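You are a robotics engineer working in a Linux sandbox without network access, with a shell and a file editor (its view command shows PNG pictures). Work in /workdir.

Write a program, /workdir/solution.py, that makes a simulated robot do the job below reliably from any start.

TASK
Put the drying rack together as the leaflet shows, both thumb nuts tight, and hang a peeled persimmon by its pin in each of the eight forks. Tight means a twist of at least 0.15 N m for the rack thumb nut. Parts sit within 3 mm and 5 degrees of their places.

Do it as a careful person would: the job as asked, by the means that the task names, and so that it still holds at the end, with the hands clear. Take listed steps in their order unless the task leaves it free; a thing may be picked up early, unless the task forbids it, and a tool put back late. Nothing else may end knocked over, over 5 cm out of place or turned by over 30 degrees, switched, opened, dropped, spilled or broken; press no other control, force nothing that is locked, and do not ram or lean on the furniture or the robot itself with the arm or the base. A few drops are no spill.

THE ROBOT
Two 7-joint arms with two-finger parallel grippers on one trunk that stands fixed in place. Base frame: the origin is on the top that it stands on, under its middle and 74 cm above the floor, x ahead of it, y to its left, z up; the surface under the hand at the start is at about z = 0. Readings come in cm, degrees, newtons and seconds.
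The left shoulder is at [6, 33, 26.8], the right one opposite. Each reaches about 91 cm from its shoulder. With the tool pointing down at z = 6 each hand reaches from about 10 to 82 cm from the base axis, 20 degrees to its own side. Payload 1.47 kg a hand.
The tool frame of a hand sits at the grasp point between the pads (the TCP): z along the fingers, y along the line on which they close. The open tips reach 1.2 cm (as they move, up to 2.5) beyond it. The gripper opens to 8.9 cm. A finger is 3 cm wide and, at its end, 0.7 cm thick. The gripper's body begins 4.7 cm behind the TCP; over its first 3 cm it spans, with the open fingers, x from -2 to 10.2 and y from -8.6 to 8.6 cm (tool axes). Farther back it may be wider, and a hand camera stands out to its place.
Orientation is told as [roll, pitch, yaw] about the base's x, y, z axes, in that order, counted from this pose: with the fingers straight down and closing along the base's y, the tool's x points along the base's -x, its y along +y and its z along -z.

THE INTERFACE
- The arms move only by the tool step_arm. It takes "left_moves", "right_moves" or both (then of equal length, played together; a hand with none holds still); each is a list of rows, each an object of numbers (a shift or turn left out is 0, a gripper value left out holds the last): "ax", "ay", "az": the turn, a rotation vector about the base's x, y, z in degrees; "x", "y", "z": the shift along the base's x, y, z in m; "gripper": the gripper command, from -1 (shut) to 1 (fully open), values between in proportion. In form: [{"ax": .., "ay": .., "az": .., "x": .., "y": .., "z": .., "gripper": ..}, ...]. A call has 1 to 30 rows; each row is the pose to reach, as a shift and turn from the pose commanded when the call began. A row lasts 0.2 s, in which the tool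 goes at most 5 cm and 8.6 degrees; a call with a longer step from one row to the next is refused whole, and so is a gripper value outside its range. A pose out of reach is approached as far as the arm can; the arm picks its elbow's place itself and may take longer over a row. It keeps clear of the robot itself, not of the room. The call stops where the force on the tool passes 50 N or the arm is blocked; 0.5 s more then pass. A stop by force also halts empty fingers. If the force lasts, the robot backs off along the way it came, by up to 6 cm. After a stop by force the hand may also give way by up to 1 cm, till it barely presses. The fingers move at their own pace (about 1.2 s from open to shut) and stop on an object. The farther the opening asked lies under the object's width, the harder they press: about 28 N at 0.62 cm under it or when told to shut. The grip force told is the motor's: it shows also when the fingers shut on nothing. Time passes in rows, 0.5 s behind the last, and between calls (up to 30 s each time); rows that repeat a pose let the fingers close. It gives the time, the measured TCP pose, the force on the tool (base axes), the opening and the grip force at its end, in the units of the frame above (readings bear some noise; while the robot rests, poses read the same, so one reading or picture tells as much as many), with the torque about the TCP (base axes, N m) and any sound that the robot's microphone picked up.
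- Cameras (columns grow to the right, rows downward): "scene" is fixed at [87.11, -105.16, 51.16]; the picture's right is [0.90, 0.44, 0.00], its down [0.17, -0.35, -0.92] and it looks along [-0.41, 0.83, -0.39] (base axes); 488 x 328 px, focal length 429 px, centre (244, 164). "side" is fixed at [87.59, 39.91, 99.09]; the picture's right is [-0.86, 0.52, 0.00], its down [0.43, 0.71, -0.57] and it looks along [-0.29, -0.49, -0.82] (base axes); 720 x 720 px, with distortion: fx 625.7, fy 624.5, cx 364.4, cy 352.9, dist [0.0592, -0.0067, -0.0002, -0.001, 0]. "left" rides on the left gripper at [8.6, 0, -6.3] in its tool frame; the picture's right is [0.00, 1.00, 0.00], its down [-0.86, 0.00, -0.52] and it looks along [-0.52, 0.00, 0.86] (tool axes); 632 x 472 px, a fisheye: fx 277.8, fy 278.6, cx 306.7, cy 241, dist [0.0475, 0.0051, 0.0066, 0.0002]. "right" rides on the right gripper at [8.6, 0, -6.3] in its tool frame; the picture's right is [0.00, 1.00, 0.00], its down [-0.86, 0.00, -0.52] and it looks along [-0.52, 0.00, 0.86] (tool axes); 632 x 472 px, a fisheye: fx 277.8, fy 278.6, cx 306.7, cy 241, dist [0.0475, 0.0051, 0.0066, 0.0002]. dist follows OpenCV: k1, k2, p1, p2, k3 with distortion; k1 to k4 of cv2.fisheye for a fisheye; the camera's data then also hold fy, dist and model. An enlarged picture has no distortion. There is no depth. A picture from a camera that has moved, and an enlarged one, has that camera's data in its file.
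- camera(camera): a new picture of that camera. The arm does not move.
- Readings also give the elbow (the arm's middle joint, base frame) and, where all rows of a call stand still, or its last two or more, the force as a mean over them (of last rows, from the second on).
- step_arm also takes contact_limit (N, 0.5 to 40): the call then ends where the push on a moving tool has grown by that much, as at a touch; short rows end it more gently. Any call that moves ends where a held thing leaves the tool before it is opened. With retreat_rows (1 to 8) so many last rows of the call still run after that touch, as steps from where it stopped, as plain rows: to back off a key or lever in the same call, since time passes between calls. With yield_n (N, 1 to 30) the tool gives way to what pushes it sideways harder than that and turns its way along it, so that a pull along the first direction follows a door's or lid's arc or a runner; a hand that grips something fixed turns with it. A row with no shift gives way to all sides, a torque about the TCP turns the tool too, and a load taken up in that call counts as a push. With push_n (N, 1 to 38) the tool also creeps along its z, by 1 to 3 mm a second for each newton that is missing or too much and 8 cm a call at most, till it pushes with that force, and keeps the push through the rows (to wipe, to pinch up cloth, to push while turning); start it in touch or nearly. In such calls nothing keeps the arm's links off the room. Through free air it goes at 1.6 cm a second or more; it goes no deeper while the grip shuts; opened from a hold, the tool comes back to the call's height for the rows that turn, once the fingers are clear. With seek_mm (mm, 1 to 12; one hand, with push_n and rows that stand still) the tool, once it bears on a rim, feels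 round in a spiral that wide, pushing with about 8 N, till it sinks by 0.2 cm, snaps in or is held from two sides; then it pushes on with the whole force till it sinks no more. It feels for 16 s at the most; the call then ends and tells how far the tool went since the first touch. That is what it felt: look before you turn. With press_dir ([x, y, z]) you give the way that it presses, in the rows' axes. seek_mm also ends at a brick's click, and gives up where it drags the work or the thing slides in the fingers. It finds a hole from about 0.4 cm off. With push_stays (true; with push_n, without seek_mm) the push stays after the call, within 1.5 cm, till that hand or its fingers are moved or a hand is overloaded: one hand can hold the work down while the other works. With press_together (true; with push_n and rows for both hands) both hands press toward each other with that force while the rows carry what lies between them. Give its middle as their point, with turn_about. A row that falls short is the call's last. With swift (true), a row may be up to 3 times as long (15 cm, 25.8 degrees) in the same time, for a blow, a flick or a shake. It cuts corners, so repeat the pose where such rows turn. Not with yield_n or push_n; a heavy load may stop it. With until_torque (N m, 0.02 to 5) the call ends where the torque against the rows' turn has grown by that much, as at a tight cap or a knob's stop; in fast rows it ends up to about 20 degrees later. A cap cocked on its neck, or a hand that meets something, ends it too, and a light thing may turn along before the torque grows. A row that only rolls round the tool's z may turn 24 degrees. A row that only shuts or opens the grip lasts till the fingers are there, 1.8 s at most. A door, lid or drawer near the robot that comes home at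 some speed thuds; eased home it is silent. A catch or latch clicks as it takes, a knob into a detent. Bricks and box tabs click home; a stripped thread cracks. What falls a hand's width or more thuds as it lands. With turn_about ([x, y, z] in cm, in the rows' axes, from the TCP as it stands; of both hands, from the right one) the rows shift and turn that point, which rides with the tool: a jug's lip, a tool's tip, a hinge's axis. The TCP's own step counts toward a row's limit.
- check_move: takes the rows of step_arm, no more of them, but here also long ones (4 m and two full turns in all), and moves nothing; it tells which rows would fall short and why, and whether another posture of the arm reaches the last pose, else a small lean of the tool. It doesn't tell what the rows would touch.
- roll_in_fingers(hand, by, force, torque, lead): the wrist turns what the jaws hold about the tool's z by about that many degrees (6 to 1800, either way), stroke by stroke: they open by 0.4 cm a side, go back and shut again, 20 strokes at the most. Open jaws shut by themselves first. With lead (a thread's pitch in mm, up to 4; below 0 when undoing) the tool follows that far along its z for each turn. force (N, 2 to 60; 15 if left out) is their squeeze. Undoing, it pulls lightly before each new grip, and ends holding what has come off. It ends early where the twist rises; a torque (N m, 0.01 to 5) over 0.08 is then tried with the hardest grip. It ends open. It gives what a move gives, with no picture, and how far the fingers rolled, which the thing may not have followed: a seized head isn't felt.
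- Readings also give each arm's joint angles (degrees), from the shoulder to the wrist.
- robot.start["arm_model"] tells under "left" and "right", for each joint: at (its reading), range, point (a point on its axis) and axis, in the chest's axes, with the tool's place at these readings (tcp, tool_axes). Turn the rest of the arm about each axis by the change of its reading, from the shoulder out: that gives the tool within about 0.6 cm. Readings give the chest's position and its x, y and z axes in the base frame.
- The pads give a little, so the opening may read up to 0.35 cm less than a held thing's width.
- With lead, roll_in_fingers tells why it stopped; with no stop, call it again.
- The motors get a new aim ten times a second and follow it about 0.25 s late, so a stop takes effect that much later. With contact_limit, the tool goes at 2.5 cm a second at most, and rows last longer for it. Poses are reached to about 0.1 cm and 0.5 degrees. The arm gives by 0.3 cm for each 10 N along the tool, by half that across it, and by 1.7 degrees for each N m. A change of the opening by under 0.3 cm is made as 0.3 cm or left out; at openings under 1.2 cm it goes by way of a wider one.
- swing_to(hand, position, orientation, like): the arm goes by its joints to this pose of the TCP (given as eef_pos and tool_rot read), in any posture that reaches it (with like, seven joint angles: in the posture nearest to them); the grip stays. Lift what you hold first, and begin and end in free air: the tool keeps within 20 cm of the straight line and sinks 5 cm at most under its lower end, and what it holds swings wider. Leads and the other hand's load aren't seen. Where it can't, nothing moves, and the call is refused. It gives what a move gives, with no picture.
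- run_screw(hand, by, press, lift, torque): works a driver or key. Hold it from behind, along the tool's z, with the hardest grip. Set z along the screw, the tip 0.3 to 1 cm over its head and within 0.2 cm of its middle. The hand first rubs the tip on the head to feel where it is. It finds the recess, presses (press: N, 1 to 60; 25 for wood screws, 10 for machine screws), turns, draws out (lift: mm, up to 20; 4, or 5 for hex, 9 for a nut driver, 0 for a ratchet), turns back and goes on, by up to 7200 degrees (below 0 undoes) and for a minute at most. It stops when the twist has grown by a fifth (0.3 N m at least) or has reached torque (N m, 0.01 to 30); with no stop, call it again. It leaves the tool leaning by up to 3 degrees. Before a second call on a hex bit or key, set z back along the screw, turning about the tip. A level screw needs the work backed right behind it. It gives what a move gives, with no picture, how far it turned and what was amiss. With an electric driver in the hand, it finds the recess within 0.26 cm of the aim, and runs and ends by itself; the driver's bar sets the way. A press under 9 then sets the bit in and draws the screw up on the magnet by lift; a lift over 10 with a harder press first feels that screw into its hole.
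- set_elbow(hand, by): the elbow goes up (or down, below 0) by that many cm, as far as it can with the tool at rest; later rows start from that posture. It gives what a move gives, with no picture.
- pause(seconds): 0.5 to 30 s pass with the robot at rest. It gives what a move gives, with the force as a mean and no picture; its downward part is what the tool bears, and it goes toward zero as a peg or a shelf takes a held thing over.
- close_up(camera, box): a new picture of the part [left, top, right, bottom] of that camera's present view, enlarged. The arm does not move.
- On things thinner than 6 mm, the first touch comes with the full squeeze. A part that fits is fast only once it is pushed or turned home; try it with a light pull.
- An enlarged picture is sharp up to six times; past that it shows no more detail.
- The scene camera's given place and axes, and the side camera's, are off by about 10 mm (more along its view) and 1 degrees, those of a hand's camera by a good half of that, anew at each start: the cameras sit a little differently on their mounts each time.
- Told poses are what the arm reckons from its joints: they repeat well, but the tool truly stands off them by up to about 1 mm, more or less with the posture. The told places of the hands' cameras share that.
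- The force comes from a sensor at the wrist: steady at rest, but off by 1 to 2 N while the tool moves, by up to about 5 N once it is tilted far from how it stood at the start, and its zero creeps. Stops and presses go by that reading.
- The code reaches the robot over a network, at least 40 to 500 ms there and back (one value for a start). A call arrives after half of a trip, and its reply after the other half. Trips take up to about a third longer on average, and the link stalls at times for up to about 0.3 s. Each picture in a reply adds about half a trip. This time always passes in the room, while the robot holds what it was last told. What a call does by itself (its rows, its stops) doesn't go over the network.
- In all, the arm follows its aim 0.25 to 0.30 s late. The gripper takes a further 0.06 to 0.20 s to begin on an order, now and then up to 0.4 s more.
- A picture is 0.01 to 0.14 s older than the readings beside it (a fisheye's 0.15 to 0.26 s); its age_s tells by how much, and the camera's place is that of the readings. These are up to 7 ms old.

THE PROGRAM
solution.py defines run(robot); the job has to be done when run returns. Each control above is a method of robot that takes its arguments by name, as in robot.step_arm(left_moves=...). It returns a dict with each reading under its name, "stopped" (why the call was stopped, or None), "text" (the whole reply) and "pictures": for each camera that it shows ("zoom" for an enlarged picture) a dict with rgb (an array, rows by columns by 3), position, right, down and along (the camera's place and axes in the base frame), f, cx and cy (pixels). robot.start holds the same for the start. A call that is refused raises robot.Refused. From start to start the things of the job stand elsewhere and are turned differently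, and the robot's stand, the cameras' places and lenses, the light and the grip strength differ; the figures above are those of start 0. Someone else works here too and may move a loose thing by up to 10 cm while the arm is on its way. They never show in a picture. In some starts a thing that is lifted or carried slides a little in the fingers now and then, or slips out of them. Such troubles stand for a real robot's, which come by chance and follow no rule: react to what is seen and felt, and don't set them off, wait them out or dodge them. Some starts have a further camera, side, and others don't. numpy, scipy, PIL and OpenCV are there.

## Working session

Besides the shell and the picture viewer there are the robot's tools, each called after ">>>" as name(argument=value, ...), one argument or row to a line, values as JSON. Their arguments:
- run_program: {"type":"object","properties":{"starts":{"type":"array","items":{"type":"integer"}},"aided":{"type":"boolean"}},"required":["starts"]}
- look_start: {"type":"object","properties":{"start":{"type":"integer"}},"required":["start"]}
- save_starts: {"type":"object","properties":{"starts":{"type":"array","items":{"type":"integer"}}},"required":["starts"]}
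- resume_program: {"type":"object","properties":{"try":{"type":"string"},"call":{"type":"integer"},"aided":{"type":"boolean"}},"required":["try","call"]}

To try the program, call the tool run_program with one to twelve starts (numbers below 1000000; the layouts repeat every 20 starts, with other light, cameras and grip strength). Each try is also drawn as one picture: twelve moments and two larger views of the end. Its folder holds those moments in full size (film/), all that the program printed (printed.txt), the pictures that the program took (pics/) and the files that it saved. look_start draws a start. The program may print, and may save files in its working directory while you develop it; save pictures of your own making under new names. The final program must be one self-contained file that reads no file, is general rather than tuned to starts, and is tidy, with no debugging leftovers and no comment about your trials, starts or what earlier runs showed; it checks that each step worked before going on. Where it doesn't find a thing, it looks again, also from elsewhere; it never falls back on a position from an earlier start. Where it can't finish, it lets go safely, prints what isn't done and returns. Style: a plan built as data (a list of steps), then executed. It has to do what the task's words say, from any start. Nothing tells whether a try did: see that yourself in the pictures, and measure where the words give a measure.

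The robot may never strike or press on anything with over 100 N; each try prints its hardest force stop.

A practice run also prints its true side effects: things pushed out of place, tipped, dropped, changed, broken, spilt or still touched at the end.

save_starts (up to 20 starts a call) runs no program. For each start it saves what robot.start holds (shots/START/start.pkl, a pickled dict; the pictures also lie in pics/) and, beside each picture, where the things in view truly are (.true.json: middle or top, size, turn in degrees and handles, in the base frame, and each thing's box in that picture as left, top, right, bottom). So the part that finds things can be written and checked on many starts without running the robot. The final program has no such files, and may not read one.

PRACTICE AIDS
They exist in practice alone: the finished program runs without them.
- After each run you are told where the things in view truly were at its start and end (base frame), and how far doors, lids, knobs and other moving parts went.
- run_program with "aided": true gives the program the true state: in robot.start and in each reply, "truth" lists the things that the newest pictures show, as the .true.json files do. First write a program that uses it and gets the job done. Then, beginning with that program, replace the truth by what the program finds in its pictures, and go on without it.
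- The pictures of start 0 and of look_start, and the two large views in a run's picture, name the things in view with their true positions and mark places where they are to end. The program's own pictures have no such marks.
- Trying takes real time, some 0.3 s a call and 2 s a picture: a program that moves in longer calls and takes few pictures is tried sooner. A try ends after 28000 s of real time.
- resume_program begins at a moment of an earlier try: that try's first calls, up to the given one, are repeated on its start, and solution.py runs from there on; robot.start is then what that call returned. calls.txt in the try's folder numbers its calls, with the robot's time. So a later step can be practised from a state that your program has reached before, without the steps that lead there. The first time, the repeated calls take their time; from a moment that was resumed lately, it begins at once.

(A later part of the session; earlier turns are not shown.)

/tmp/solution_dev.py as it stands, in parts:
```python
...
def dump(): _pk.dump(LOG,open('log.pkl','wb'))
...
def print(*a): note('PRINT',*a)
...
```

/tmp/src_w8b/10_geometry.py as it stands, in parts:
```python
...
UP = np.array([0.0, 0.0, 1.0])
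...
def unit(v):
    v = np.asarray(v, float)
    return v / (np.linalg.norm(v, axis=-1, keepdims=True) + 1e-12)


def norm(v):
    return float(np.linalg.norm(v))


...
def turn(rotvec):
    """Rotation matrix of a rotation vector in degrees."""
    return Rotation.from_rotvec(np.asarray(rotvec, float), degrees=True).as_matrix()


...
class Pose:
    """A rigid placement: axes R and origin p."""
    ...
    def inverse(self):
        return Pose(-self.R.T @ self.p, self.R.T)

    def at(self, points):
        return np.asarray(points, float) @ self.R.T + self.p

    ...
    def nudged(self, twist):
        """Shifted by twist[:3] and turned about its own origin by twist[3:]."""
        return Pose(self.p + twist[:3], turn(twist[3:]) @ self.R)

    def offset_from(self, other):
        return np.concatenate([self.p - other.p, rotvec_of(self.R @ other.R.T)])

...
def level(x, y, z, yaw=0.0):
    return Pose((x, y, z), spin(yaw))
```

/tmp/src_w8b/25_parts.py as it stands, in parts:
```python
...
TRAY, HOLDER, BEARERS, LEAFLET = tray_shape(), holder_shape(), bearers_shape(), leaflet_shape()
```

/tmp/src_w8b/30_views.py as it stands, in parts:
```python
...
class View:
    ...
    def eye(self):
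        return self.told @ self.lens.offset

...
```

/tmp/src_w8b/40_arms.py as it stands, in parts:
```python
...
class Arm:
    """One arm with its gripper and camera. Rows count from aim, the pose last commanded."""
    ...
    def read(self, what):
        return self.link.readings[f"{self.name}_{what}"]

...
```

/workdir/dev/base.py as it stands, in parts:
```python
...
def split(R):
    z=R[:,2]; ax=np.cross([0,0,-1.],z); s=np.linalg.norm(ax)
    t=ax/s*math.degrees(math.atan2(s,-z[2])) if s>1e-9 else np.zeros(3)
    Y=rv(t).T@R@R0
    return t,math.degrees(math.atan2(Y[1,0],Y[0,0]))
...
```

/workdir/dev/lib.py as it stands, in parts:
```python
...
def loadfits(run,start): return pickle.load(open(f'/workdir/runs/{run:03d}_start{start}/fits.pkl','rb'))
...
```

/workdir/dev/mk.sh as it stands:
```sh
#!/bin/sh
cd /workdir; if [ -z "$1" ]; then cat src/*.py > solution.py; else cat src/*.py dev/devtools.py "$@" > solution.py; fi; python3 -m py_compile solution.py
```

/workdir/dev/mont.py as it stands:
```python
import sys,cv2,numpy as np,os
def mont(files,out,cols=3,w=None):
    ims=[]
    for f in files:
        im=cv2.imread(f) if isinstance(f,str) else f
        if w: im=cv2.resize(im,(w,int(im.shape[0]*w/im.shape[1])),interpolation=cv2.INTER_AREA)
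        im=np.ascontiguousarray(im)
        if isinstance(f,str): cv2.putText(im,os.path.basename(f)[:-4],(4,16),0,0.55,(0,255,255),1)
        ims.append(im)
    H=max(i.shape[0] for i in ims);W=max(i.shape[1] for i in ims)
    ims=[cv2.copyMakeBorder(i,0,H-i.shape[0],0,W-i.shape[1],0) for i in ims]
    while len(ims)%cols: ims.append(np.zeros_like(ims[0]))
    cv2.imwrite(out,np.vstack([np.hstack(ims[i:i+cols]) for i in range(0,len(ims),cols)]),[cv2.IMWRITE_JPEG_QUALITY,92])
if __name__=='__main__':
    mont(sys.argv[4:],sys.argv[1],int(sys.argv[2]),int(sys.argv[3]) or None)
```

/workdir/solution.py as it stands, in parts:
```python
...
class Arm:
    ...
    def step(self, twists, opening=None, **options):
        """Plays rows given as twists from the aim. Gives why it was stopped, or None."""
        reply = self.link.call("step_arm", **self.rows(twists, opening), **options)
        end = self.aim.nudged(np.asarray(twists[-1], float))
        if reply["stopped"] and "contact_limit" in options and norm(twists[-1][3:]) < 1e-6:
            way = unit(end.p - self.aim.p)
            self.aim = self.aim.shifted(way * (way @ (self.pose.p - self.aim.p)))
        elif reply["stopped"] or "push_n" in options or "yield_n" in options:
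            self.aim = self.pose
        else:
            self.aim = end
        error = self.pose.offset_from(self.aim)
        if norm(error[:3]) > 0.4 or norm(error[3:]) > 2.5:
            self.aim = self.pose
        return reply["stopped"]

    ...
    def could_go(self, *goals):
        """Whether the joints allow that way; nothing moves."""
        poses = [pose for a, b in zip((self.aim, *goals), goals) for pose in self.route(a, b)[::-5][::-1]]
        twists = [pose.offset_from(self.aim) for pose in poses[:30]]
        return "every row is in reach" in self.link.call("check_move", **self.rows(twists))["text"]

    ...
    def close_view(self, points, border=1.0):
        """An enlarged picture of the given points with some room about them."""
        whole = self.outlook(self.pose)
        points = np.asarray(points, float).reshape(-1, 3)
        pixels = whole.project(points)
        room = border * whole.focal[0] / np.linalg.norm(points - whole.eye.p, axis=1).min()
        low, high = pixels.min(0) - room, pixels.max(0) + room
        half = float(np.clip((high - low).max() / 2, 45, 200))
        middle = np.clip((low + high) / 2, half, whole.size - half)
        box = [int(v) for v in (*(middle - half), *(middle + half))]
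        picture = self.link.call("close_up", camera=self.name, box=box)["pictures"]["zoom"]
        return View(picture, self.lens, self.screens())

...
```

```bash
cd /workdir; cmp <(cat src/*.py) solution.py && echo "clean build in place"; sed -n 118,260p runs/034_start1015/calls.txt | sed 's/step_arm/S/; s/check_move/chk/; s/close_up/Z/; s/ s / /' | tr '\n' ';' | cut -c1-2600; echo; ls runs/034_start1015/film
```

```text
clean build in place
118 260.8 S;119 262.3 S;120 266.8 S;121 266.9 Z;122 268.2 S;123 273.4 S;124 274.7 S;125 276.4 swing_to;126 277.6 pause;127 282.8 S;128 284.9 S;129 285.1 Z;130 290.8 S;131 292.9 S;132 298.1 S;133 301.5 S;134 301.7 Z;135 304.6 S;136 309.8 S;137 311.3 S;138 311.5 Z;139 312.8 S;140 314.8 S;141 316.3 S;142 317.8 S;143 322.0 S;144 323.3 S;145 323.5 chk;146 326.1 S;147 330.2 S;148 330.4 camera;149 333.5 S;150 333.7 camera;151 336.8 S;152 337.0 camera;153 341.2 S;154 343.6 S;155 343.8 camera;156 346.8 S;157 347.0 camera;158 350.0 S;159 350.2 camera;160 361.5 S;161 365.7 S;162 369.6 S;163 369.8 Z;164 370.2 camera;165 371.2 S;166 373.7 S;167 373.9 Z;168 374.3 camera;169 377.9 S;170 378.1 camera;171 381.4 S;172 381.6 camera;173 384.6 S;174 384.9 camera;175 390.1 S;176 392.0 S;177 394.6 S;178 394.8 camera;179 398.2 S;180 398.4 camera;181 401.4 S;182 401.6 camera;183 426.1 S;184 431.4 S;185 433.3 S;186 436.6 S;187 436.9 Z;188 441.6 S;189 441.8 Z;190 447.9 S;191 451.0 S;192 451.2 Z;193 459.1 chk;194 459.3 chk;195 459.5 chk;196 459.8 chk;197 460.0 chk;198 460.2 chk;199 460.4 chk;200 460.6 chk;201 460.8 chk;202 461.0 chk;203 461.3 chk;204 461.5 chk;205 461.7 chk;206 461.9 chk;207 462.7 chk;208 462.9 chk;209 463.1 chk;210 463.4 chk;211 465.1 S;212 469.5 S;213 469.7 Z;214 470.9 S;215 473.2 S;216 474.8 S;217 476.3 S;218 479.3 chk;219 479.6 chk;220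 479.8 chk;221 480.0 chk;222 483.9 S;223 485.2 S;224 485.5 chk;225 488.0 S;226 492.7 S;227 492.9 camera;228 496.2 S;229 496.5 camera;230 499.5 S;231 499.7 camera;232 505.0 S;233 506.9 S;234 509.5 S;235 509.7 camera;236 513.0 S;237 513.2 camera;238 516.2 S;239 516.4 camera;240 526.6 S;241 530.0 S;242 530.2 Z;243 535.9 S;244 540.2 S;245 540.4 Z;246 546.5 S;247 547.6 S;248 547.8 Z;249 562.2 S;250 563.5 S;251 563.7 chk;252 565.7 chk;253 567.0 S;254 572.2 S;255 575.7 S;256 575.9 Z;257 577.2 S;258 579.7 S;259 581.0 S;260 582.5 S;

00_0s.png
01_38s.png
02_110s.png
03_162s.png
04_236s.png
05_381s.png
06_536s.png
07_826s.png
08_968s.png
09_1133s.png
10_1396s.png
11_1586s.png
```

View /workdir/runs/034_start1015/film.png

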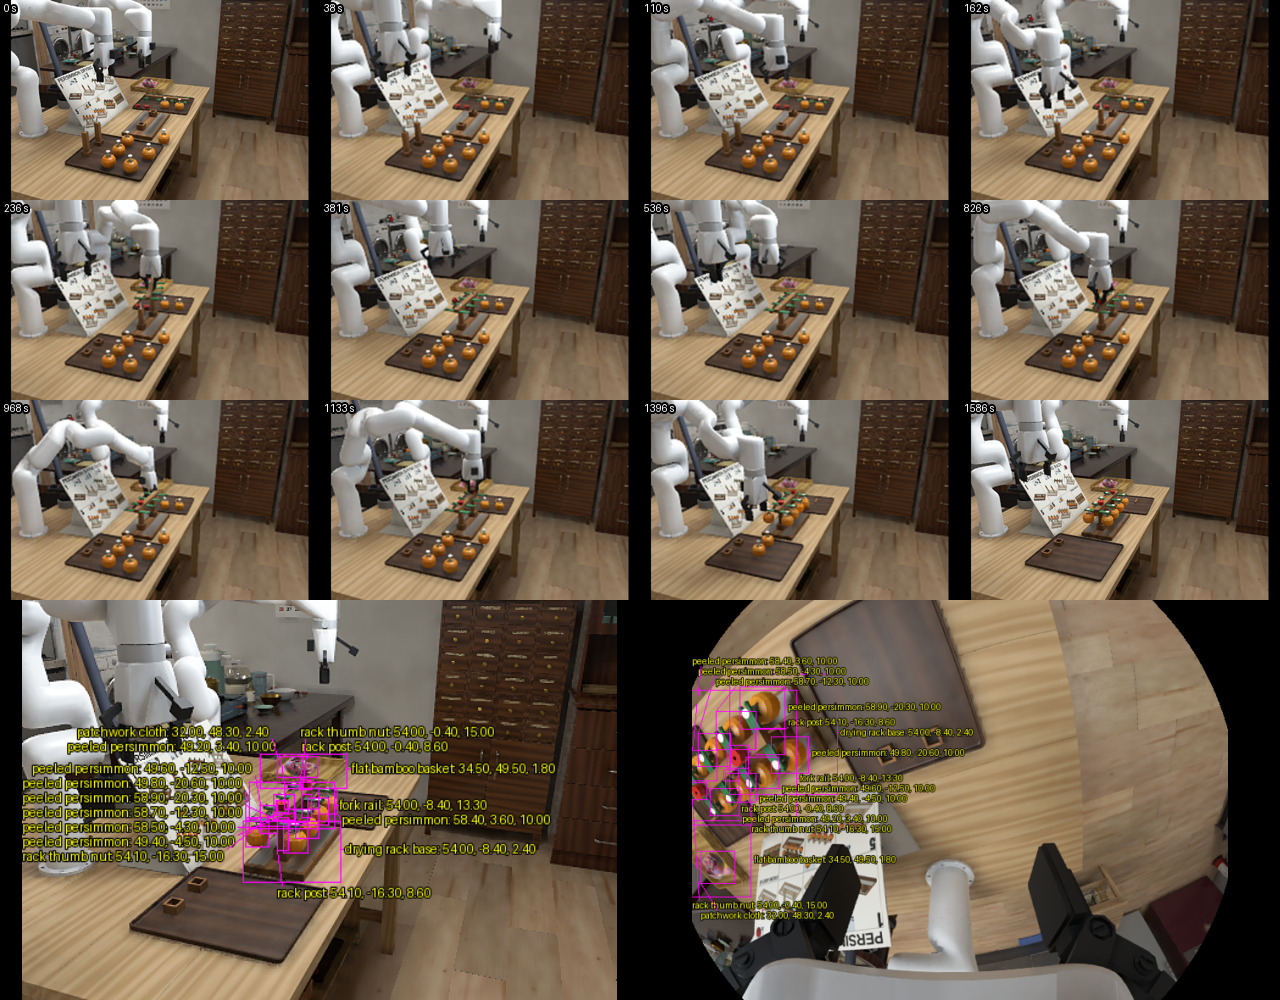

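```bash
cd /workdir && sed -n 260,345p runs/034_start1015/calls.txt | sed 's/step_arm/S/; s/check_move/chk/; s/close_up/Z/; s/ s / /' | tr '\n' ';' | cut -c1-1800; echo; cd runs/034_start1015/pics; python3 - <<'EOF'
import json,glob
calls=[l.split()[0] for l in open('../calls.txt') if 'close_up' in l]
for c,f in zip(calls,sorted(glob.glob('*_zoom.json'))):
    if 185<int(c)<340: j=json.load(open(f)); print(c,f[:3],j['position'],[round(a,2) for a in j['along']])
EOF
```

```text
260 582.5 S;261 586.0 chk;262 591.3 S;263 593.5 S;264 593.6 chk;265 596.1 S;266 599.5 chk;267 601.5 S;268 601.7 Z;269 603.2 S;270 605.9 S;271 607.2 S;272 608.7 S;273 613.9 S;274 618.6 S;275 622.2 swing_to;276 623.4 pause;277 627.2 S;278 627.5 camera;279 630.5 S;280 630.7 camera;281 633.2 S;282 633.4 camera;283 638.2 S;284 642.0 S;285 642.2 camera;286 645.3 S;287 645.5 camera;288 647.9 S;289 648.1 camera;290 658.3 S;291 663.1 S;292 663.3 Z;293 668.9 S;294 670.8 S;295 671.0 Z;296 676.9 S;297 682.0 S;298 682.2 Z;299 688.8 chk;300 688.9 chk;301 689.1 chk;302 689.6 chk;303 689.8 chk;304 690.0 chk;305 690.2 chk;306 690.8 chk;307 691.0 chk;308 692.5 S;309 697.7 S;310 699.0 S;311 699.3 Z;312 700.5 S;313 702.9 S;314 704.4 S;315 705.9 S;316 707.4 chk;317 712.6 S;318 716.2 S;319 716.4 Z;320 717.9 S;321 720.5 S;322 721.8 S;323 723.5 S;324 725.3 S;325 730.6 S;326 733.1 S;327 735.0 swing_to;328 736.1 pause;329 742.1 S;330 744.2 S;331 744.4 Z;332 750.1 S;333 753.8 S;334 754.0 Z;335 757.0 S;336 762.4 S;337 765.1 S;338 765.3 Z;339 766.7 S;340 768.6 S;341 770.1 S;342 771.6 S;343 776.8 S;344 777.0 Z;345 777.3 Z;

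187 223 [57.28, -8.79, 29.97] [-0.47, -0.22, -0.86]
189 225 [42.39, -7.64, 30.02] [0.42, -0.29, -0.86]
192 229 [48.7, -21.16, 30.02] [0.04, 0.52, -0.86]
213 250 [48.06, -11.52, 29.12] [0.19, -0.14, -0.97]
242 281 [46.02, 9.67, 16.13] [-0.4, -0.32, -0.86]
245 285 [31.23, 1.44, 16.12] [0.49, 0.17, -0.86]
248 288 [40.96, -10.22, 20.16] [-0.04, 0.51, -0.86]
256 297 [36.3, 16.96, 6.45] [0.21, -0.85, -0.48]
268 310 [41.44, 25.47, 16.31] [0.0, 0.48, -0.88]
292 335 [49.99, 27.85, 17.41] [-0.51, 0.06, -0.86]
295 339 [38.15, 36.75, 17.4] [0.2, -0.48, -0.86]
298 342 [36.34, 21.98, 17.41] [0.3, 0.41, -0.86]
311 355 [41.62, 31.1, 16.07] [-0.0, -0.24, -0.97]
319 364 [50.47, 28.73, 7.45] [-0.44, -0.76, -0.48]
331 377 [46.18, 19.41, 16.79] [-0.02, -0.52, -0.86]
334 380 [48.49, 2.7, 20.76] [-0.16, 0.49, -0.86]
338 384 [48.17, 18.93, 12.61] [-0.14, -0.49, -0.86]
```

```bash
cd /workdir && cat > dev/peek.py <<'EOF'
import cv2,numpy as np
def run(robot):
    print(robot.start['text'][:1500])
    for cam in ('scene','side'):
        try: cv2.imwrite(f'peek_{cam}.png',np.asarray(robot.camera(camera=cam)['pictures'][cam]['rgb'])[:,:,::-1])
        except Exception as e: print(cam,e)
    cv2.imwrite('peek_zoom.png',np.asarray(robot.close_up(camera='scene',box=[0,0,300,240])['pictures']['zoom']['rgb'])[:,:,::-1])
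EOF
cp dev/peek.py solution.py
```

```text
(no output)
```

>>> resume_program(
  try="034_start1015",
  call=263,
)

```text
start 1015: the program ran to its end; ended at 594 s after 3 calls; force stops 0; side effects: gam knob1 is still touched; gam leaflet is still touched; picture: runs/035_start1015/film.png
truly, at the start (base frame, cm): drying rack base middle [54.0, -8.3, 2.4], turned 91.0 degrees; rack post middle [41.5, -42.5, 7.1], turned 90.0 degrees; rack post middle [41.5, -33.5, 7.1], turned 90.0 degrees; fork rail middle [52.5, 27.1, 2.3], turned -177.0 degrees; peeled persimmon middle [62.5, -46.2, 3.8], turned 90.0 degrees; peeled persimmon middle [65.7, -36.3, 3.8], turned 165.0 degrees; peeled persimmon middle [67.1, -21.7, 3.3], turned 102.0 degrees; peeled persimmon middle [53.5, -46.2, 3.8], turned -159.0 degrees; peeled persimmon middle [53.5, -38.0, 3.8], turned -122.0 degrees; peeled persimmon middle [53.5, -29.8, 3.8], turned -85.0 degrees; peeled persimmon middle [63.7, 15.7, 3.8], turned -45.0 degrees; peeled persimmon middle [55.2, 15.3, 3.8], turned -8.0 degrees; rack thumb nut middle [45.9, 10.8, 1.5], turned 96.0 degrees; rack thumb nut middle [40.5, 10.5, 1.5], turned 116.0 degrees; fork rail tray middle [52.8, 22.1, 0.8], turned 93.0 degrees; drying rack leaflet middle [24.0, -8.0, 13.3], turned 90.0 degrees
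truly, at the end (base frame, cm): drying rack base middle [54.0, -8.3, 2.4], turned 91.0 degrees; rack post middle [54.1, -16.4, 8.6], turned 91.0 degrees; rack post middle [53.9, -0.3, 8.6], turned 91.0 degrees; fork rail middle [54.1, -8.4, 13.3], turned 91.0 degrees; peeled persimmon middle [62.5, -46.2, 3.8], turned 90.0 degrees; peeled persimmon middle [65.7, -36.3, 3.8], turned 165.0 degrees; peeled persimmon middle [67.1, -21.7, 3.3], turned 102.0 degrees; peeled persimmon middle [53.5, -46.2, 3.8], turned -159.0 degrees; peeled persimmon middle [53.5, -38.0, 3.8], turned -122.0 degrees; peeled persimmon middle [53.5, -29.8, 3.8], turned -85.0 degrees; peeled persimmon middle [63.7, 15.7, 3.8], turned -45.0 degrees; peeled persimmon middle [55.2, 15.3, 3.8], turned -8.0 degrees; rack thumb nut middle [45.9, 10.8, 1.5], turned 96.0 degrees; rack thumb nut middle [41.9, 28.9, 8.9], turned 0.0 degrees; fork rail tray middle [52.8, 22.1, 0.8], turned 93.0 degrees; patchwork cloth middle [32.0, 48.3, 2.4], its own corners [[31.7, 49.5, 0.6], [35.0, 59.9, 0.6], [29.1, 44.7, 3.1], [35.2, 43.0, 1.4]], 15% lying open
time_s: 593.5
left_eef_pos: [42.97, 46.0, 35.03]
left_tool_rot: [0.2, 0.2, -161.0]
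left_contact_force: [0.0, -0.3, 0.0]
left_ft_torque: [0.05, 0.01, -0.01]
left_opening: 8.89
left_gripper_force: 0.0
left_joint angles: [-16.1, -16.8, -2.9, 114.1, -0.6, 82.5, 0.3]
left_elbow: [2.59, 32.29, 56.4]
right_eef_pos: [41.75, 26.67, 10.17]
right_tool_rot: [1.0, 60.1, -89.6]
right_contact_force: [0.1, -1.1, 2.4]
right_ft_torque: [-0.11, -0.01, 0.01]
right_opening: 2.59
right_gripper_force: 26.7
right_joint angles: [3.3, 65.1, 63.2, 109.9, 10.5, -11.1, -76.9]
right_elbow: [33.28, -26.72, 37.01]
right joints allow a turn about the tool's z of: [360.0, -180.0]
the right upper arm leant on something, up to 57 N
chest position: [-0.01, 0.01, 26.79]
chest axes: [[1.0, 0.0, 0.0003], [0.0, 1.0, -0.0001], [-0.0003, 0.0001, 1.0]]
hardest press of base, trunk or arm so far: 56 N
stops so far: 1
stopped in row 8 (right hand): the arm was blocked (upper arm on something outside); the commanded pose is now the measured one
```

```bash
cd /workdir && dev/mk.sh; ls runs/035_start1015; python3 dev/mont.py /tmp/m.jpg 2 620 runs/035_start1015/peek_zoom.png $(ls runs/035_start1015/peek_side.png 2>/dev/null); grep -l "leant on" runs/*/log.txt 2>/dev/null | head -20; grep -h "blocked" runs/*/printed.txt | cut -c1-170 | sort | uniq -c | sort -rn | head; cat dev/devtools.py | head -50
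```

```text
calls.txt
film
film.png
peek_scene.png
peek_side.png
peek_zoom.png
pics
printed.txt
solution.py
runs/025_start13/log.txt
runs/025_start17/log.txt
runs/025_start8/log.txt
runs/027_start44/log.txt
runs/032_start46/log.txt
runs/032_start50/log.txt
      1 the thumb nut at the first stud: the right hand was stopped: stopped in row 8 (right hand): the arm was blocked (upper arm on something outside); the commanded pose is no
      1 stopped in row 8 (right hand): the arm was blocked (upper arm on something outside); the commanded pose is now the measured one
import pickle as _pk, builtins as _bi, time as _tm, traceback as _tb
np.set_printoptions(suppress=True,precision=2,linewidth=220)
LOG=[]; NCALL=[0]; TRUTH={}; _F=open('log.txt','w'); _T0=_tm.time()
def note(*a): _bi.print(NCALL[0],*a,file=_F,flush=True)
_call=Link.call
def _logged(self,control,**a):
    r=_call(self,control,**a); NCALL[0]+=1
    if r.get('pictures'):
        key=a.get('camera'); pics={k:{**{x:y for x,y in p.items() if x!='rgb'},'png':cv2.imencode('.png',np.asarray(p['rgb']))[1]} for k,p in r['pictures'].items()}
        LOG.append((NCALL[0],key,{'pictures':pics,'truth':r.get('truth')},{k:v for k,v in self.readings.items() if k not in('pictures','truth','text')}))
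    if r.get('truth'): TRUTH['now']=r['truth']
    extra=[l for l in r['text'].split('\n') if not l.startswith(('left_','right_','left joints','right joints','chest','time_s'))]
    extra=[l.replace('changed by as much as was asked; the commanded pose now lies on the row\'s line, as far along as the tool got','(touch)') for l in extra]
    if control not in('camera','close_up') and extra: note('   [%s]'%control,' | '.join(extra)[:300])
    return r
Link.call=_logged
def show(a,tag=''):
    note(tag,a.name[0],a.read('eef_pos'),a.read('tool_rot'),'F',a.read('contact_force'),'T',a.read('ft_torque'),'o',a.opening,'g',a.read('gripper_force'),'q',[round(q) for q in a.read('joint angles')])
def dump(): _pk.dump(LOG,open('log.pkl','wb'))
def fixed(link,cam,P,half):
    v=View(link.robot.start['pictures'][cam] if cam in link.robot.start['pictures'] else link.call('camera',camera=cam)['pictures'][cam],Lens()); u=np.clip(v.project(np.array(P,float)),half,v.size-half)
    return link.call('close_up',camera=cam,box=[int(x) for x in (*(u-half),*(u+half))])
def truth(name): return [t for t in TRUTH.get('now',[]) if name in t['name']]
def print(*a): note('PRINT',*a)
```

View /tmp/m.jpg

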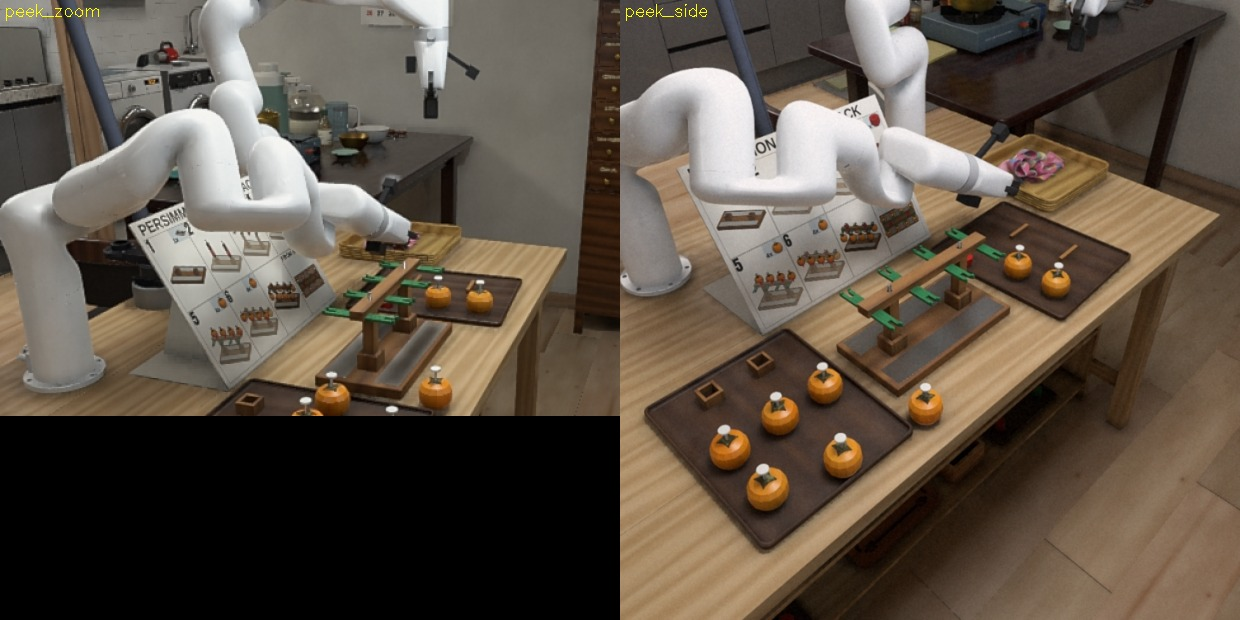

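```bash
cd /workdir && for f in $(grep -l "leant on" runs/*/log.txt); do echo "== $f"; grep -m2 -B3 "leant on" $f | cut -c1-230; done; python3 - <<'EOF'
import pickle,numpy as np
np.set_printoptions(suppress=True,precision=2)
s=pickle.load(open('/workdir/shots/15/start.pkl','rb')); m=s['arm_model']['right']
print({k:v for k,v in m.items()})
EOF
```

```text
== runs/025_start13/log.txt
533 loose pers [ 54.1 -34.8   2.7] t0 0.76/0.76 | pers [54.5  9.6  2.7] t0 0.73/0.75 | pers [62.9  9.8  2.8] t0 0.72/0.74 | pers [ 54.3 -43.    2.5] t0 0.77/0.61 | pers [ 63.  -34.5   2.7] t1 0.68/0.67 | pers [ 63.3 -42.7   2.6] t
537 locate nut [56.53 -2.21  1.91] y-164.4 t179.8 sup 0.49 moved [ 0.02 -0.05 -0.03]
540 locate nut [56.54 -2.25  1.85] y-164.6 t179.9 sup 0.58 moved [ 0.03 -0.08 -0.09]
542    [step_arm] the right upper arm leant on something, up to 21 N
543    [step_arm] the right upper arm leant on something, up to 19 N
== runs/025_start17/log.txt
914 in hand persimmon change [ 0.21  0.01 -0.05  0.01 33.22 -0.03] o 1.43 g 6.3
914 took persimmon open 3.6 r [48.91, -3.12, 9.78] [0.0, 14.9, -129.6] F [-0.5, -0.5, 1.9] T [-0.05, 0.01, -0.02] o 1.43 g 6.3 q [-91, -24, 124, 126, 45, 33, -49]
915    [check_move] every row is in reach
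916    [step_arm] the right forearm leant on something, up to 14 N
917    [step_arm] the right forearm leant on something, up to 15 N
== runs/025_start8/log.txt
143 loose rail [55.2 26.9  2.3] t1 0.80/0.50 | pers [ 54.7 -30.5   2.7] t0 0.73/0.76 | pers [ 63.7 -31.6   2.8] t1 0.73/0.75 | pers [ 53.7 -38.7   2.8] t0 0.76/0.72 | pers [ 62.7 -39.8   2.8] t0 0.71/0.74 | pers [63.1 15.   2.7] t
147 locate post [ 52.43 -25.23   1.11] y62.2 t88.3 sup 0.41 moved [-0.19  0.1   0.05]
150 locate post [ 52.37 -25.32   0.99] y96.8 t85.6 sup 0.33 moved [-0.25  0.01 -0.08]
152    [step_arm] the right upper arm leant on something, up to 4 N
== runs/027_start44/log.txt
944 settled thumb nut [46.2   8.44  1.4 ] y147.2 t89.9 sup [0.56]
949 TROUBLE the fingers didn't close on the thumb nut
949 PRINT a tight thumb nut on the second stud: the fingers didn't close on the thumb nut
950    [step_arm] right hand out of reach, approached as far as the arm can: row 5 (row 5: the arm is stretched; short by 0.6 cm and 0.0 degrees) | the right upper arm leant on something, up to 5 N
== runs/032_start46/log.txt
356    [check_move] right hand would fall short: row 11, 12, 13 (row 11: the arm would meet the robot's body; short by 1.0 cm and 108.0 degrees; another posture of the arm reaches the last pose)
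357    [check_move] every row is in reach
357 ODD r w2.6 lean 60 pitch 120 cost 10.8 tips [0.   0.29 0.41] open 3.6
362    [step_arm] the right forearm leant on something, up to 37 N | stops so far: 1 | stopped in row 21 (right hand): the arm was blocked (upper arm on something outside); the commanded pose is now the measured one
362 TROUBLE the right hand was stopped: stopped in row 21 (right hand): the arm was blocked (upper arm on something outside); the commanded pose is now the measured one
362 PRINT a tight thumb nut on the first stud: the right hand was stopped: stopped in row 21 (right hand): the arm was blocked (upper arm on something outside); the commanded pose is now the measured one
363    [check_move] every row is in reach
364    [step_arm] the right forearm leant on something, up to 5 N | stops so far: 1
== runs/032_start50/log.txt
573 in hand thumb nut change [ 0.06  0.02  0.04 -0.12  0.17 -0.05] o 2.61 g 27.8
575    [step_arm] stopped in row 9 (right hand): the force on the tool (touch)
577 ASIDE [41.5 30.5  1.9] t15
581    [swing_to] the right upper arm leant on something, up to 6 N
{'at': [78.57, -34.62, -45.25, 121.57, -23.96, 84.8, -138.86], 'range': [[-175.0, 175.0], [-116.0, 118.0], [-175.0, 175.0], [-3.0, 181.0], [-175.0, 175.0], [-95.0, 178.0], [-175.0, 175.0]], 'point': [[6.0, -33.0, 0.0], [6.0, -33.0, 0.0], [2.7, -49.32, 24.12], [6.96, -47.07, 26.21], [35.19, -26.57, 30.19], [35.19, -26.57, 30.19], [40.92, -21.58, 20.49]], 'axis': [[0.0, 0.0, 1.0], [-0.9802, 0.1982, 0.0], [-0.1126, -0.5569, 0.8229], [-0.5741, 0.7124, 0.4035], [0.75, 0.6553, -0.09], [-0.6581, 0.753, -0.001], [0.0011, -0.0003, -1.0]], 'slides': [False, False, False, False, False, False, False], 'tcp': [40.94, -21.58, 5.51], 'tool_axes': [[-1.0, -0.0003, -0.0011], [-0.0003, 1.0, -0.0003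], [0.0011, -0.0003, -1.0]]}
```

```bash
cd /workdir/runs/034_start1028/pics; python3 - <<'EOF'
import json,glob
L=[l.split() for l in open('../calls.txt')]
calls=[l[0] for l in L if 'close_up' in l]
print(' '.join(f"{l[0]}{dict(step_arm='S',check_move='c',close_up='Z',camera='W',swing_to='sw',pause='p')[l[3]]}{'!'+' '.join(l[4:]) if len(l)>4 else ''}" for l in L[215:400]))
for c,f in zip(calls,sorted(glob.glob('*_zoom.json'))):
    if 215<int(c)<420: j=json.load(open(f)); print(c,f[:3],[round(a) for a in j['position']],[round(a,1) for a in j['along']],end='; ')
EOF
cd /workdir; cat > dev/steps.py <<'EOF'
STEPS=[]
_st=Arm.step
def _st2(self,twists,opening=None,**o):
    q0=list(self.read('joint angles')); aim=self.aim; r=_st(self,twists,opening,**o)
    STEPS.append((NCALL[0],self.name,q0,[(p.p,p.R) for p in [aim]+[aim.nudged(np.asarray(t,float)) for t in twists]],list(self.read('joint angles')),r,bool(o),self.read('elbow')))
    return r
Arm.step=_st2
_run3=run
def run(robot):
    try: _run3(robot)
    finally: _pk.dump((STEPS,robot.start['arm_model'],robot.start['chest position'],robot.start['chest axes']),open('steps.pkl','wb'))
EOF
dev/mk.sh dev/trace.py dev/steps.py
```

```text
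216c 217c 218c 219c 220c 221c 222c 223c 224c 225c 226c 227S 228S 229S 230Z 231S 232S 233S 234S 235c 236S 237Z 238S 239S 240S 241S 242S 243S 244Z 245S 246S 247Z 248S 249S 250S 251S 252Z 253S 254S 255c 256c 257c 258c 259c 260c 261S 262S 263S 264S 265Z 266S 267S 268S 269S 270c 271S 272S 273c 274S 275S 276S 277W 278S 279W 280S 281W 282S 283S 284W 285S 286W 287S 288W 289S 290S 291S 292Z 293S 294S 295Z 296S 297Z 298S 299sw 300p 301c 302c 303c 304c 305c 306c 307c 308c 309c 310c 311c 312c 313c 314c 315c 316c 317c 318c 319S 320S 321W 322S 323W 324S 325W 326S 327S 328S 329W 330S 331W 332S 333W 334S 335S 336S 337S 338S 339Z 340S 341S 342Z 343S 344Z 345S 346W 347S 348W 349S 350W 351S 352S 353sw 354p 355S 356W 357S 358W 359S 360W 361S 362S 363S 364S 365S 366Z 367S 368S 369Z 370S 371Z 372S 373W 374S 375W 376S 377W 378S 379sw 380p 381S 382W 383S 384W 385S 386W 387S 388S 389S 390S 391Z 392S 393S 394Z 395S 396Z 397S 398sw 399p 400c
230 197 [55, -16, 27] [-0.1, 0.5, -0.9]; 237 201 [45, 6, 17] [-0.5, 0.0, -0.9]; 244 204 [31, -1, 21] [0.3, 0.4, -0.9]; 247 208 [38, 26, 17] [0.0, -0.5, -0.9]; 252 219 [45, 4, 13] [-0.5, 0.1, -0.9]; 265 227 [46, 6, 12] [-0.0, 0.5, -0.8]; 292 236 [54, 12, 17] [-0.5, 0.2, -0.9]; 295 239 [45, 24, 17] [0.1, -0.5, -0.9]; 297 243 [39, 10, 17] [0.4, 0.3, -0.9]; 339 268 [51, 16, 15] [-0.3, -0.0, -1.0]; 342 275 [50, 17, 14] [-0.2, 0.1, -1.0]; 344 282 [53, 17, 17] [-0.5, 0.2, -0.9]; 366 286 [43, 28, 17] [0.1, -0.5, -0.9]; 369 291 [38, 14, 17] [0.4, 0.3, -0.9]; 371 305 [33, 27, 7] [0.8, -0.4, -0.5]; 391 334 [22, 31, 17] [-0.0, -0.5, -0.9]; 394 337 [41, 27, 17] [-0.5, -0.2, -0.9]; 396 340 [24, 15, 31] [-0.1, 0.5, -0.9]; 419 385 [22, 31, 17] [-0.0, -0.5, -0.9]; 
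```

>>> run_program(
  starts=[108],
  aided=true,
)

```text
start 108: the program ran to its end; ended at 1319 s after 717 calls; force stops 0; side effects: none; picture: runs/036_start108/film.png
truly, at the start (base frame, cm): drying rack base middle [53.7, -7.8, 2.4], turned -9.0 degrees; rack post middle [41.2, -41.6, 7.1], turned 83.0 degrees; rack post middle [42.3, -32.6, 7.1], turned 83.0 degrees; fork rail middle [55.3, 26.9, 2.3], turned 179.0 degrees; peeled persimmon middle [61.6, -47.8, 3.8], turned 83.0 degrees; peeled persimmon middle [62.6, -39.6, 3.8], turned 120.0 degrees; peeled persimmon middle [63.5, -31.5, 3.8], turned 157.0 degrees; peeled persimmon middle [49.7, -46.8, 3.8], turned -66.0 degrees; peeled persimmon middle [53.6, -38.5, 3.8], turned -129.0 degrees; peeled persimmon middle [54.6, -30.4, 3.8], turned -92.0 degrees; peeled persimmon middle [63.0, 15.0, 3.8], turned -48.0 degrees; peeled persimmon middle [54.5, 15.0, 3.8], turned -11.0 degrees; rack thumb nut middle [40.2, 16.1, 1.5], turned 10.0 degrees; rack thumb nut middle [35.9, 6.0, 1.3], turned -16.0 degrees; drying rack leaflet middle [24.0, -8.0, 13.3], turned 90.0 degrees; persimmon tray middle [52.6, -38.4, 1.3], turned 83.0 degrees
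truly, at the end (base frame, cm): drying rack base middle [53.7, -7.8, 2.4], turned -9.0 degrees; rack post middle [61.6, -9.0, 8.6], turned 79.0 degrees; rack post middle [45.8, -6.6, 8.6], turned 78.0 degrees; fork rail middle [53.8, -7.9, 13.3], turned 171.0 degrees; peeled persimmon middle [57.1, -13.0, 10.0], turned -178.0 degrees; peeled persimmon middle [65.0, -14.2, 10.0], turned -152.0 degrees; peeled persimmon middle [66.4, -5.2, 10.0], turned 59.0 degrees; peeled persimmon middle [41.3, -10.7, 10.0], turned 30.0 degrees; peeled persimmon middle [49.3, -11.8, 10.0], turned -33.0 degrees; peeled persimmon middle [42.5, -1.6, 10.0], turned -23.0 degrees; peeled persimmon middle [58.4, -4.1, 10.0], turned -130.0 degrees; peeled persimmon middle [50.4, -2.9, 10.0], turned -79.0 degrees; rack thumb nut middle [45.8, -6.6, 15.0], turned 29.0 degrees; rack thumb nut middle [61.6, -9.0, 15.0], turned 119.0 degrees; patchwork cloth middle [32.0, 48.3, 2.4], its own corners [[31.7, 49.5, 0.6], [35.0, 59.9, 0.6], [29.1, 44.7, 3.1], [35.2, 43.0, 1.4]], 15% lying open; flat bamboo basket middle [34.5, 49.5, 1.8], turned 90.0 degrees
```

```bash
cd /workdir && dev/mk.sh; cat > /tmp/t15.py <<'EOF'
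exec(open('/workdir/dev/lib.py').read())
import time
S,M,cp,ca=pickle.load(open('/workdir/runs/036_start108/steps.pkl','rb'))
chest=Pose(cp,np.array(ca).T)
def fk(name,q):
    m=M[name]; T=chest; P=[];A=[]
    for a,a0,p,ax in zip(q,m['at'],m['point'],m['axis']):
        P.append(T.at(p)); A.append(T.R@ax); T=T@Pose(p,turn((a-a0)*unit(ax)))@Pose(-np.array(p))
    return np.array(P),np.array(A),T@Pose(m['tcp'],np.array(m['tool_axes']).T)
def ik(name,q,poses,W=np.ones(7)):
    q=np.array(q,float); off=fk(name,q)[2].inverse()@poses[0]; out=[]
    for g in poses[1:]:
        for _ in range(2):
            P,A,T=fk(name,q); T=T@off; J=np.vstack([np.cross(A,T.p-P).T*math.radians(1),A.T]); e=g.offset_from(T)
            q=q+W*(J.T@np.linalg.solve((J*W)@J.T+1e-4*np.eye(6),e))
        out.append(q)
    return out
def swivel(name,q):
    P,A,T=fk(name,q); w=unit(P[4]-P[1]); e=P[3]-P[1]; e=unit(e-(e@w)*w); u=unit(UP-w[2]*w); return math.degrees(math.atan2(np.cross(u,e)@w,u@e))
if __name__=='__main__':
  R=[]
  for n,name,q0,poses,q1,st,opt,el in S:
    poses=[Pose(*p) for p in poses]
    if st or len(poses)<6 or opt: continue
    q=ik(name,q0,poses)[-1]; a,b,c=swivel(name,q0),swivel(name,q1),swivel(name,q)
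    R.append((n,name[0],len(poses),round(a),round(b),round(c),norm(fk(name,q)[0][3]-fk(name,q1)[0][3]),norm(fk(name,q1)[0][3]-el),norm(fk(name,q1)[2].offset_from(poses[-1]))))
  E=np.array([r[6:] for r in R]); print(len(R),'elbow err pct',np.percentile(E[:,0],[50,90,99,100]),'fk',E[:,1:].max(0))
  for r in sorted(R,key=lambda r:-r[6])[:14]: print(r[:6],round(r[6],1))
  print('big drift'); 
  for r in sorted(R,key=lambda r:-abs(r[4]-r[3]))[:10]: print(r[:6],round(r[6],1))
EOF
python3 /tmp/t15.py
```

```text
193 elbow err pct [ 0.114  0.334  2.145 19.686] fk [0.106 0.774]
(272, 'l', 23, -17, 13, -27) 19.7
(264, 'l', 23, -3, -17, 25) 16.7
(192, 'r', 23, 43, 58, 56) 0.9
(716, 'r', 23, -3, 5, 7) 0.8
(293, 'l', 23, -2, 2, 0) 0.7
(280, 'l', 23, 21, -42, -43) 0.7
(142, 'l', 11, 0, 5, 4) 0.5
(243, 'l', 23, -1, 0, -1) 0.5
(158, 'l', 23, 0, -3, -2) 0.5
(177, 'r', 23, -8, 19, 20) 0.5
(352, 'r', 9, 8, 28, 26) 0.4
(273, 'l', 9, 13, 21, 22) 0.4
(529, 'r', 7, -2, -2, -1) 0.4
(626, 'r', 12, -1, 0, -1) 0.4
big drift
(280, 'l', 23, 21, -42, -43) 0.7
(72, 'r', 13, 20, -11, -12) 0.2
(272, 'l', 23, -17, 13, -27) 19.7
(177, 'r', 23, -8, 19, 20) 0.5
(57, 'r', 23, -4, 18, 17) 0.2
(347, 'r', 9, 7, 27, 26) 0.3
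(352, 'r', 9, 8, 28, 26) 0.4
(357, 'r', 9, 8, 28, 27) 0.3
(362, 'r', 9, 8, 28, 27) 0.3
(528, 'r', 23, 18, -2, -3) 0.2
```

```bash
cd /workdir && cat > /tmp/t16.py <<'EOF'
__name__='x'; exec(open('/tmp/t15.py').read())
def bones(name,q):
    P,A,T=fk(name,q); knee=P[4]-A[4]*((P[4]-P[3])@A[4]); C=[P[1],P[2],P[3],knee,P[4],P[6]]
    return [np.linspace(a,b,12) for a,b in zip(C,C[1:])]
def leaf(x,y,yaw): return cKDTree(level(x,y,0,yaw).at(LEAFLET.cloud))
F=[f for f in loadfits(36,108)]
lf=level(24,-8,0,90); c=lf.at(LEAFLET.cloud); print('top',c[c[:,2]>26].min(0),c[c[:,2]>26].max(0))
T=leaf(24,-8,90)
print('contact',[T.query(b)[0].min().round(1) for b in bones('right',[3.3, 65.1, 63.2, 109.9, 10.5, -11.1, -76.9])])
R=[]
for n,name,q0,poses,q1,st,opt,el in S:
    if st or len(poses)<4: continue
    Q=ik(name,q0,[Pose(*p) for p in poses])[::2]+[q1]
    D=np.array([[T.query(b)[0].min() for b in bones(name,q)] for q in Q]).min(0); R.append((D.min(),n,name[0],D.round(1),round(swivel(name,q1)),round(q1[1]),poses[-1][0].round(0)))
R.sort(key=lambda r:r[0])
for r in R[:14]: print(*r[1:])
print(np.percentile([r[0] for r in R],[5,10,25,50]))
for n in (264,272):
    s=[s for s in S if s[0]==n][0]; print(n,np.round(s[2]),np.round(s[4]),np.round(ik(s[1],s[2],[Pose(*p) for p in s[3]])[-1]))
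EOF
python3 /tmp/t16.py; grep -n "set_elbow" -r dev/*.py | head -3
```

```text
top [ 18.85 -29.    26.5 ] [18.85 13.   26.5 ]
contact [np.float64(6.7), np.float64(17.9), np.float64(17.9), np.float64(10.4), np.float64(10.4)]
187 r [ 7.3 17.7 17.7 16.7 14.8] 44 58 [41. 23.  4.]
190 r [ 7.5 18.  18.  16.7 14.7] 43 54 [41. 22.  7.]
185 r [ 7.5 18.1 18.1 17.5 15.6] 45 58 [41. 23.  6.]
181 r [ 8.2 17.5 17.5 18.6 17.2] 33 54 [47. 19.  3.]
183 r [ 8.3 17.8 17.8 19.  17.7] 33 52 [47. 19.  5.]
515 r [ 8.4 17.  17.  24.  43.4] -4 55 [67.  0. 17.]
192 r [ 8.5 19.6 19.6 18.7 16.6] 58 51 [ 42. -24.  31.]
518 r [ 8.7 17.4 17.4 24.5 42.6] -4 48 [67. -2. 16.]
296 r [ 8.7 16.  16.  22.4 23.1] 23 54 [47. 18.  6.]
299 r [ 8.7 16.5 16.5 21.8 21.3] 22 53 [47. 18.  4.]
178 r [ 8.8 18.7 18.7 19.5 18.2] 33 50 [46. 18.  7.]
301 r [ 8.8 16.7 16.7 22.  21.7] 22 52 [47. 18.  6.]
302 r [ 9.3 17.8 17.8 23.2 23.4] 18 32 [62. -9. 20.]
519 r [ 9.6 19.1 19.1 26.6 42.1] -4 43 [66. -5. 16.]
[ 9.774 11.293 11.823 13.337]
264 [-10. -17.  -8. 114.  -2.  83.   2.] [-16.  25.  39. 163.  31. -54. -16.] [-112.  -29.  127.  166.   -5.  -46.   33.]
272 [-20.  26.  39. 161.  26. -52. -15.] [117.  13. -88. 141. -29.  35. -46.] [  -1.   35.   52.  114.  115.  -66. -192.]
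```

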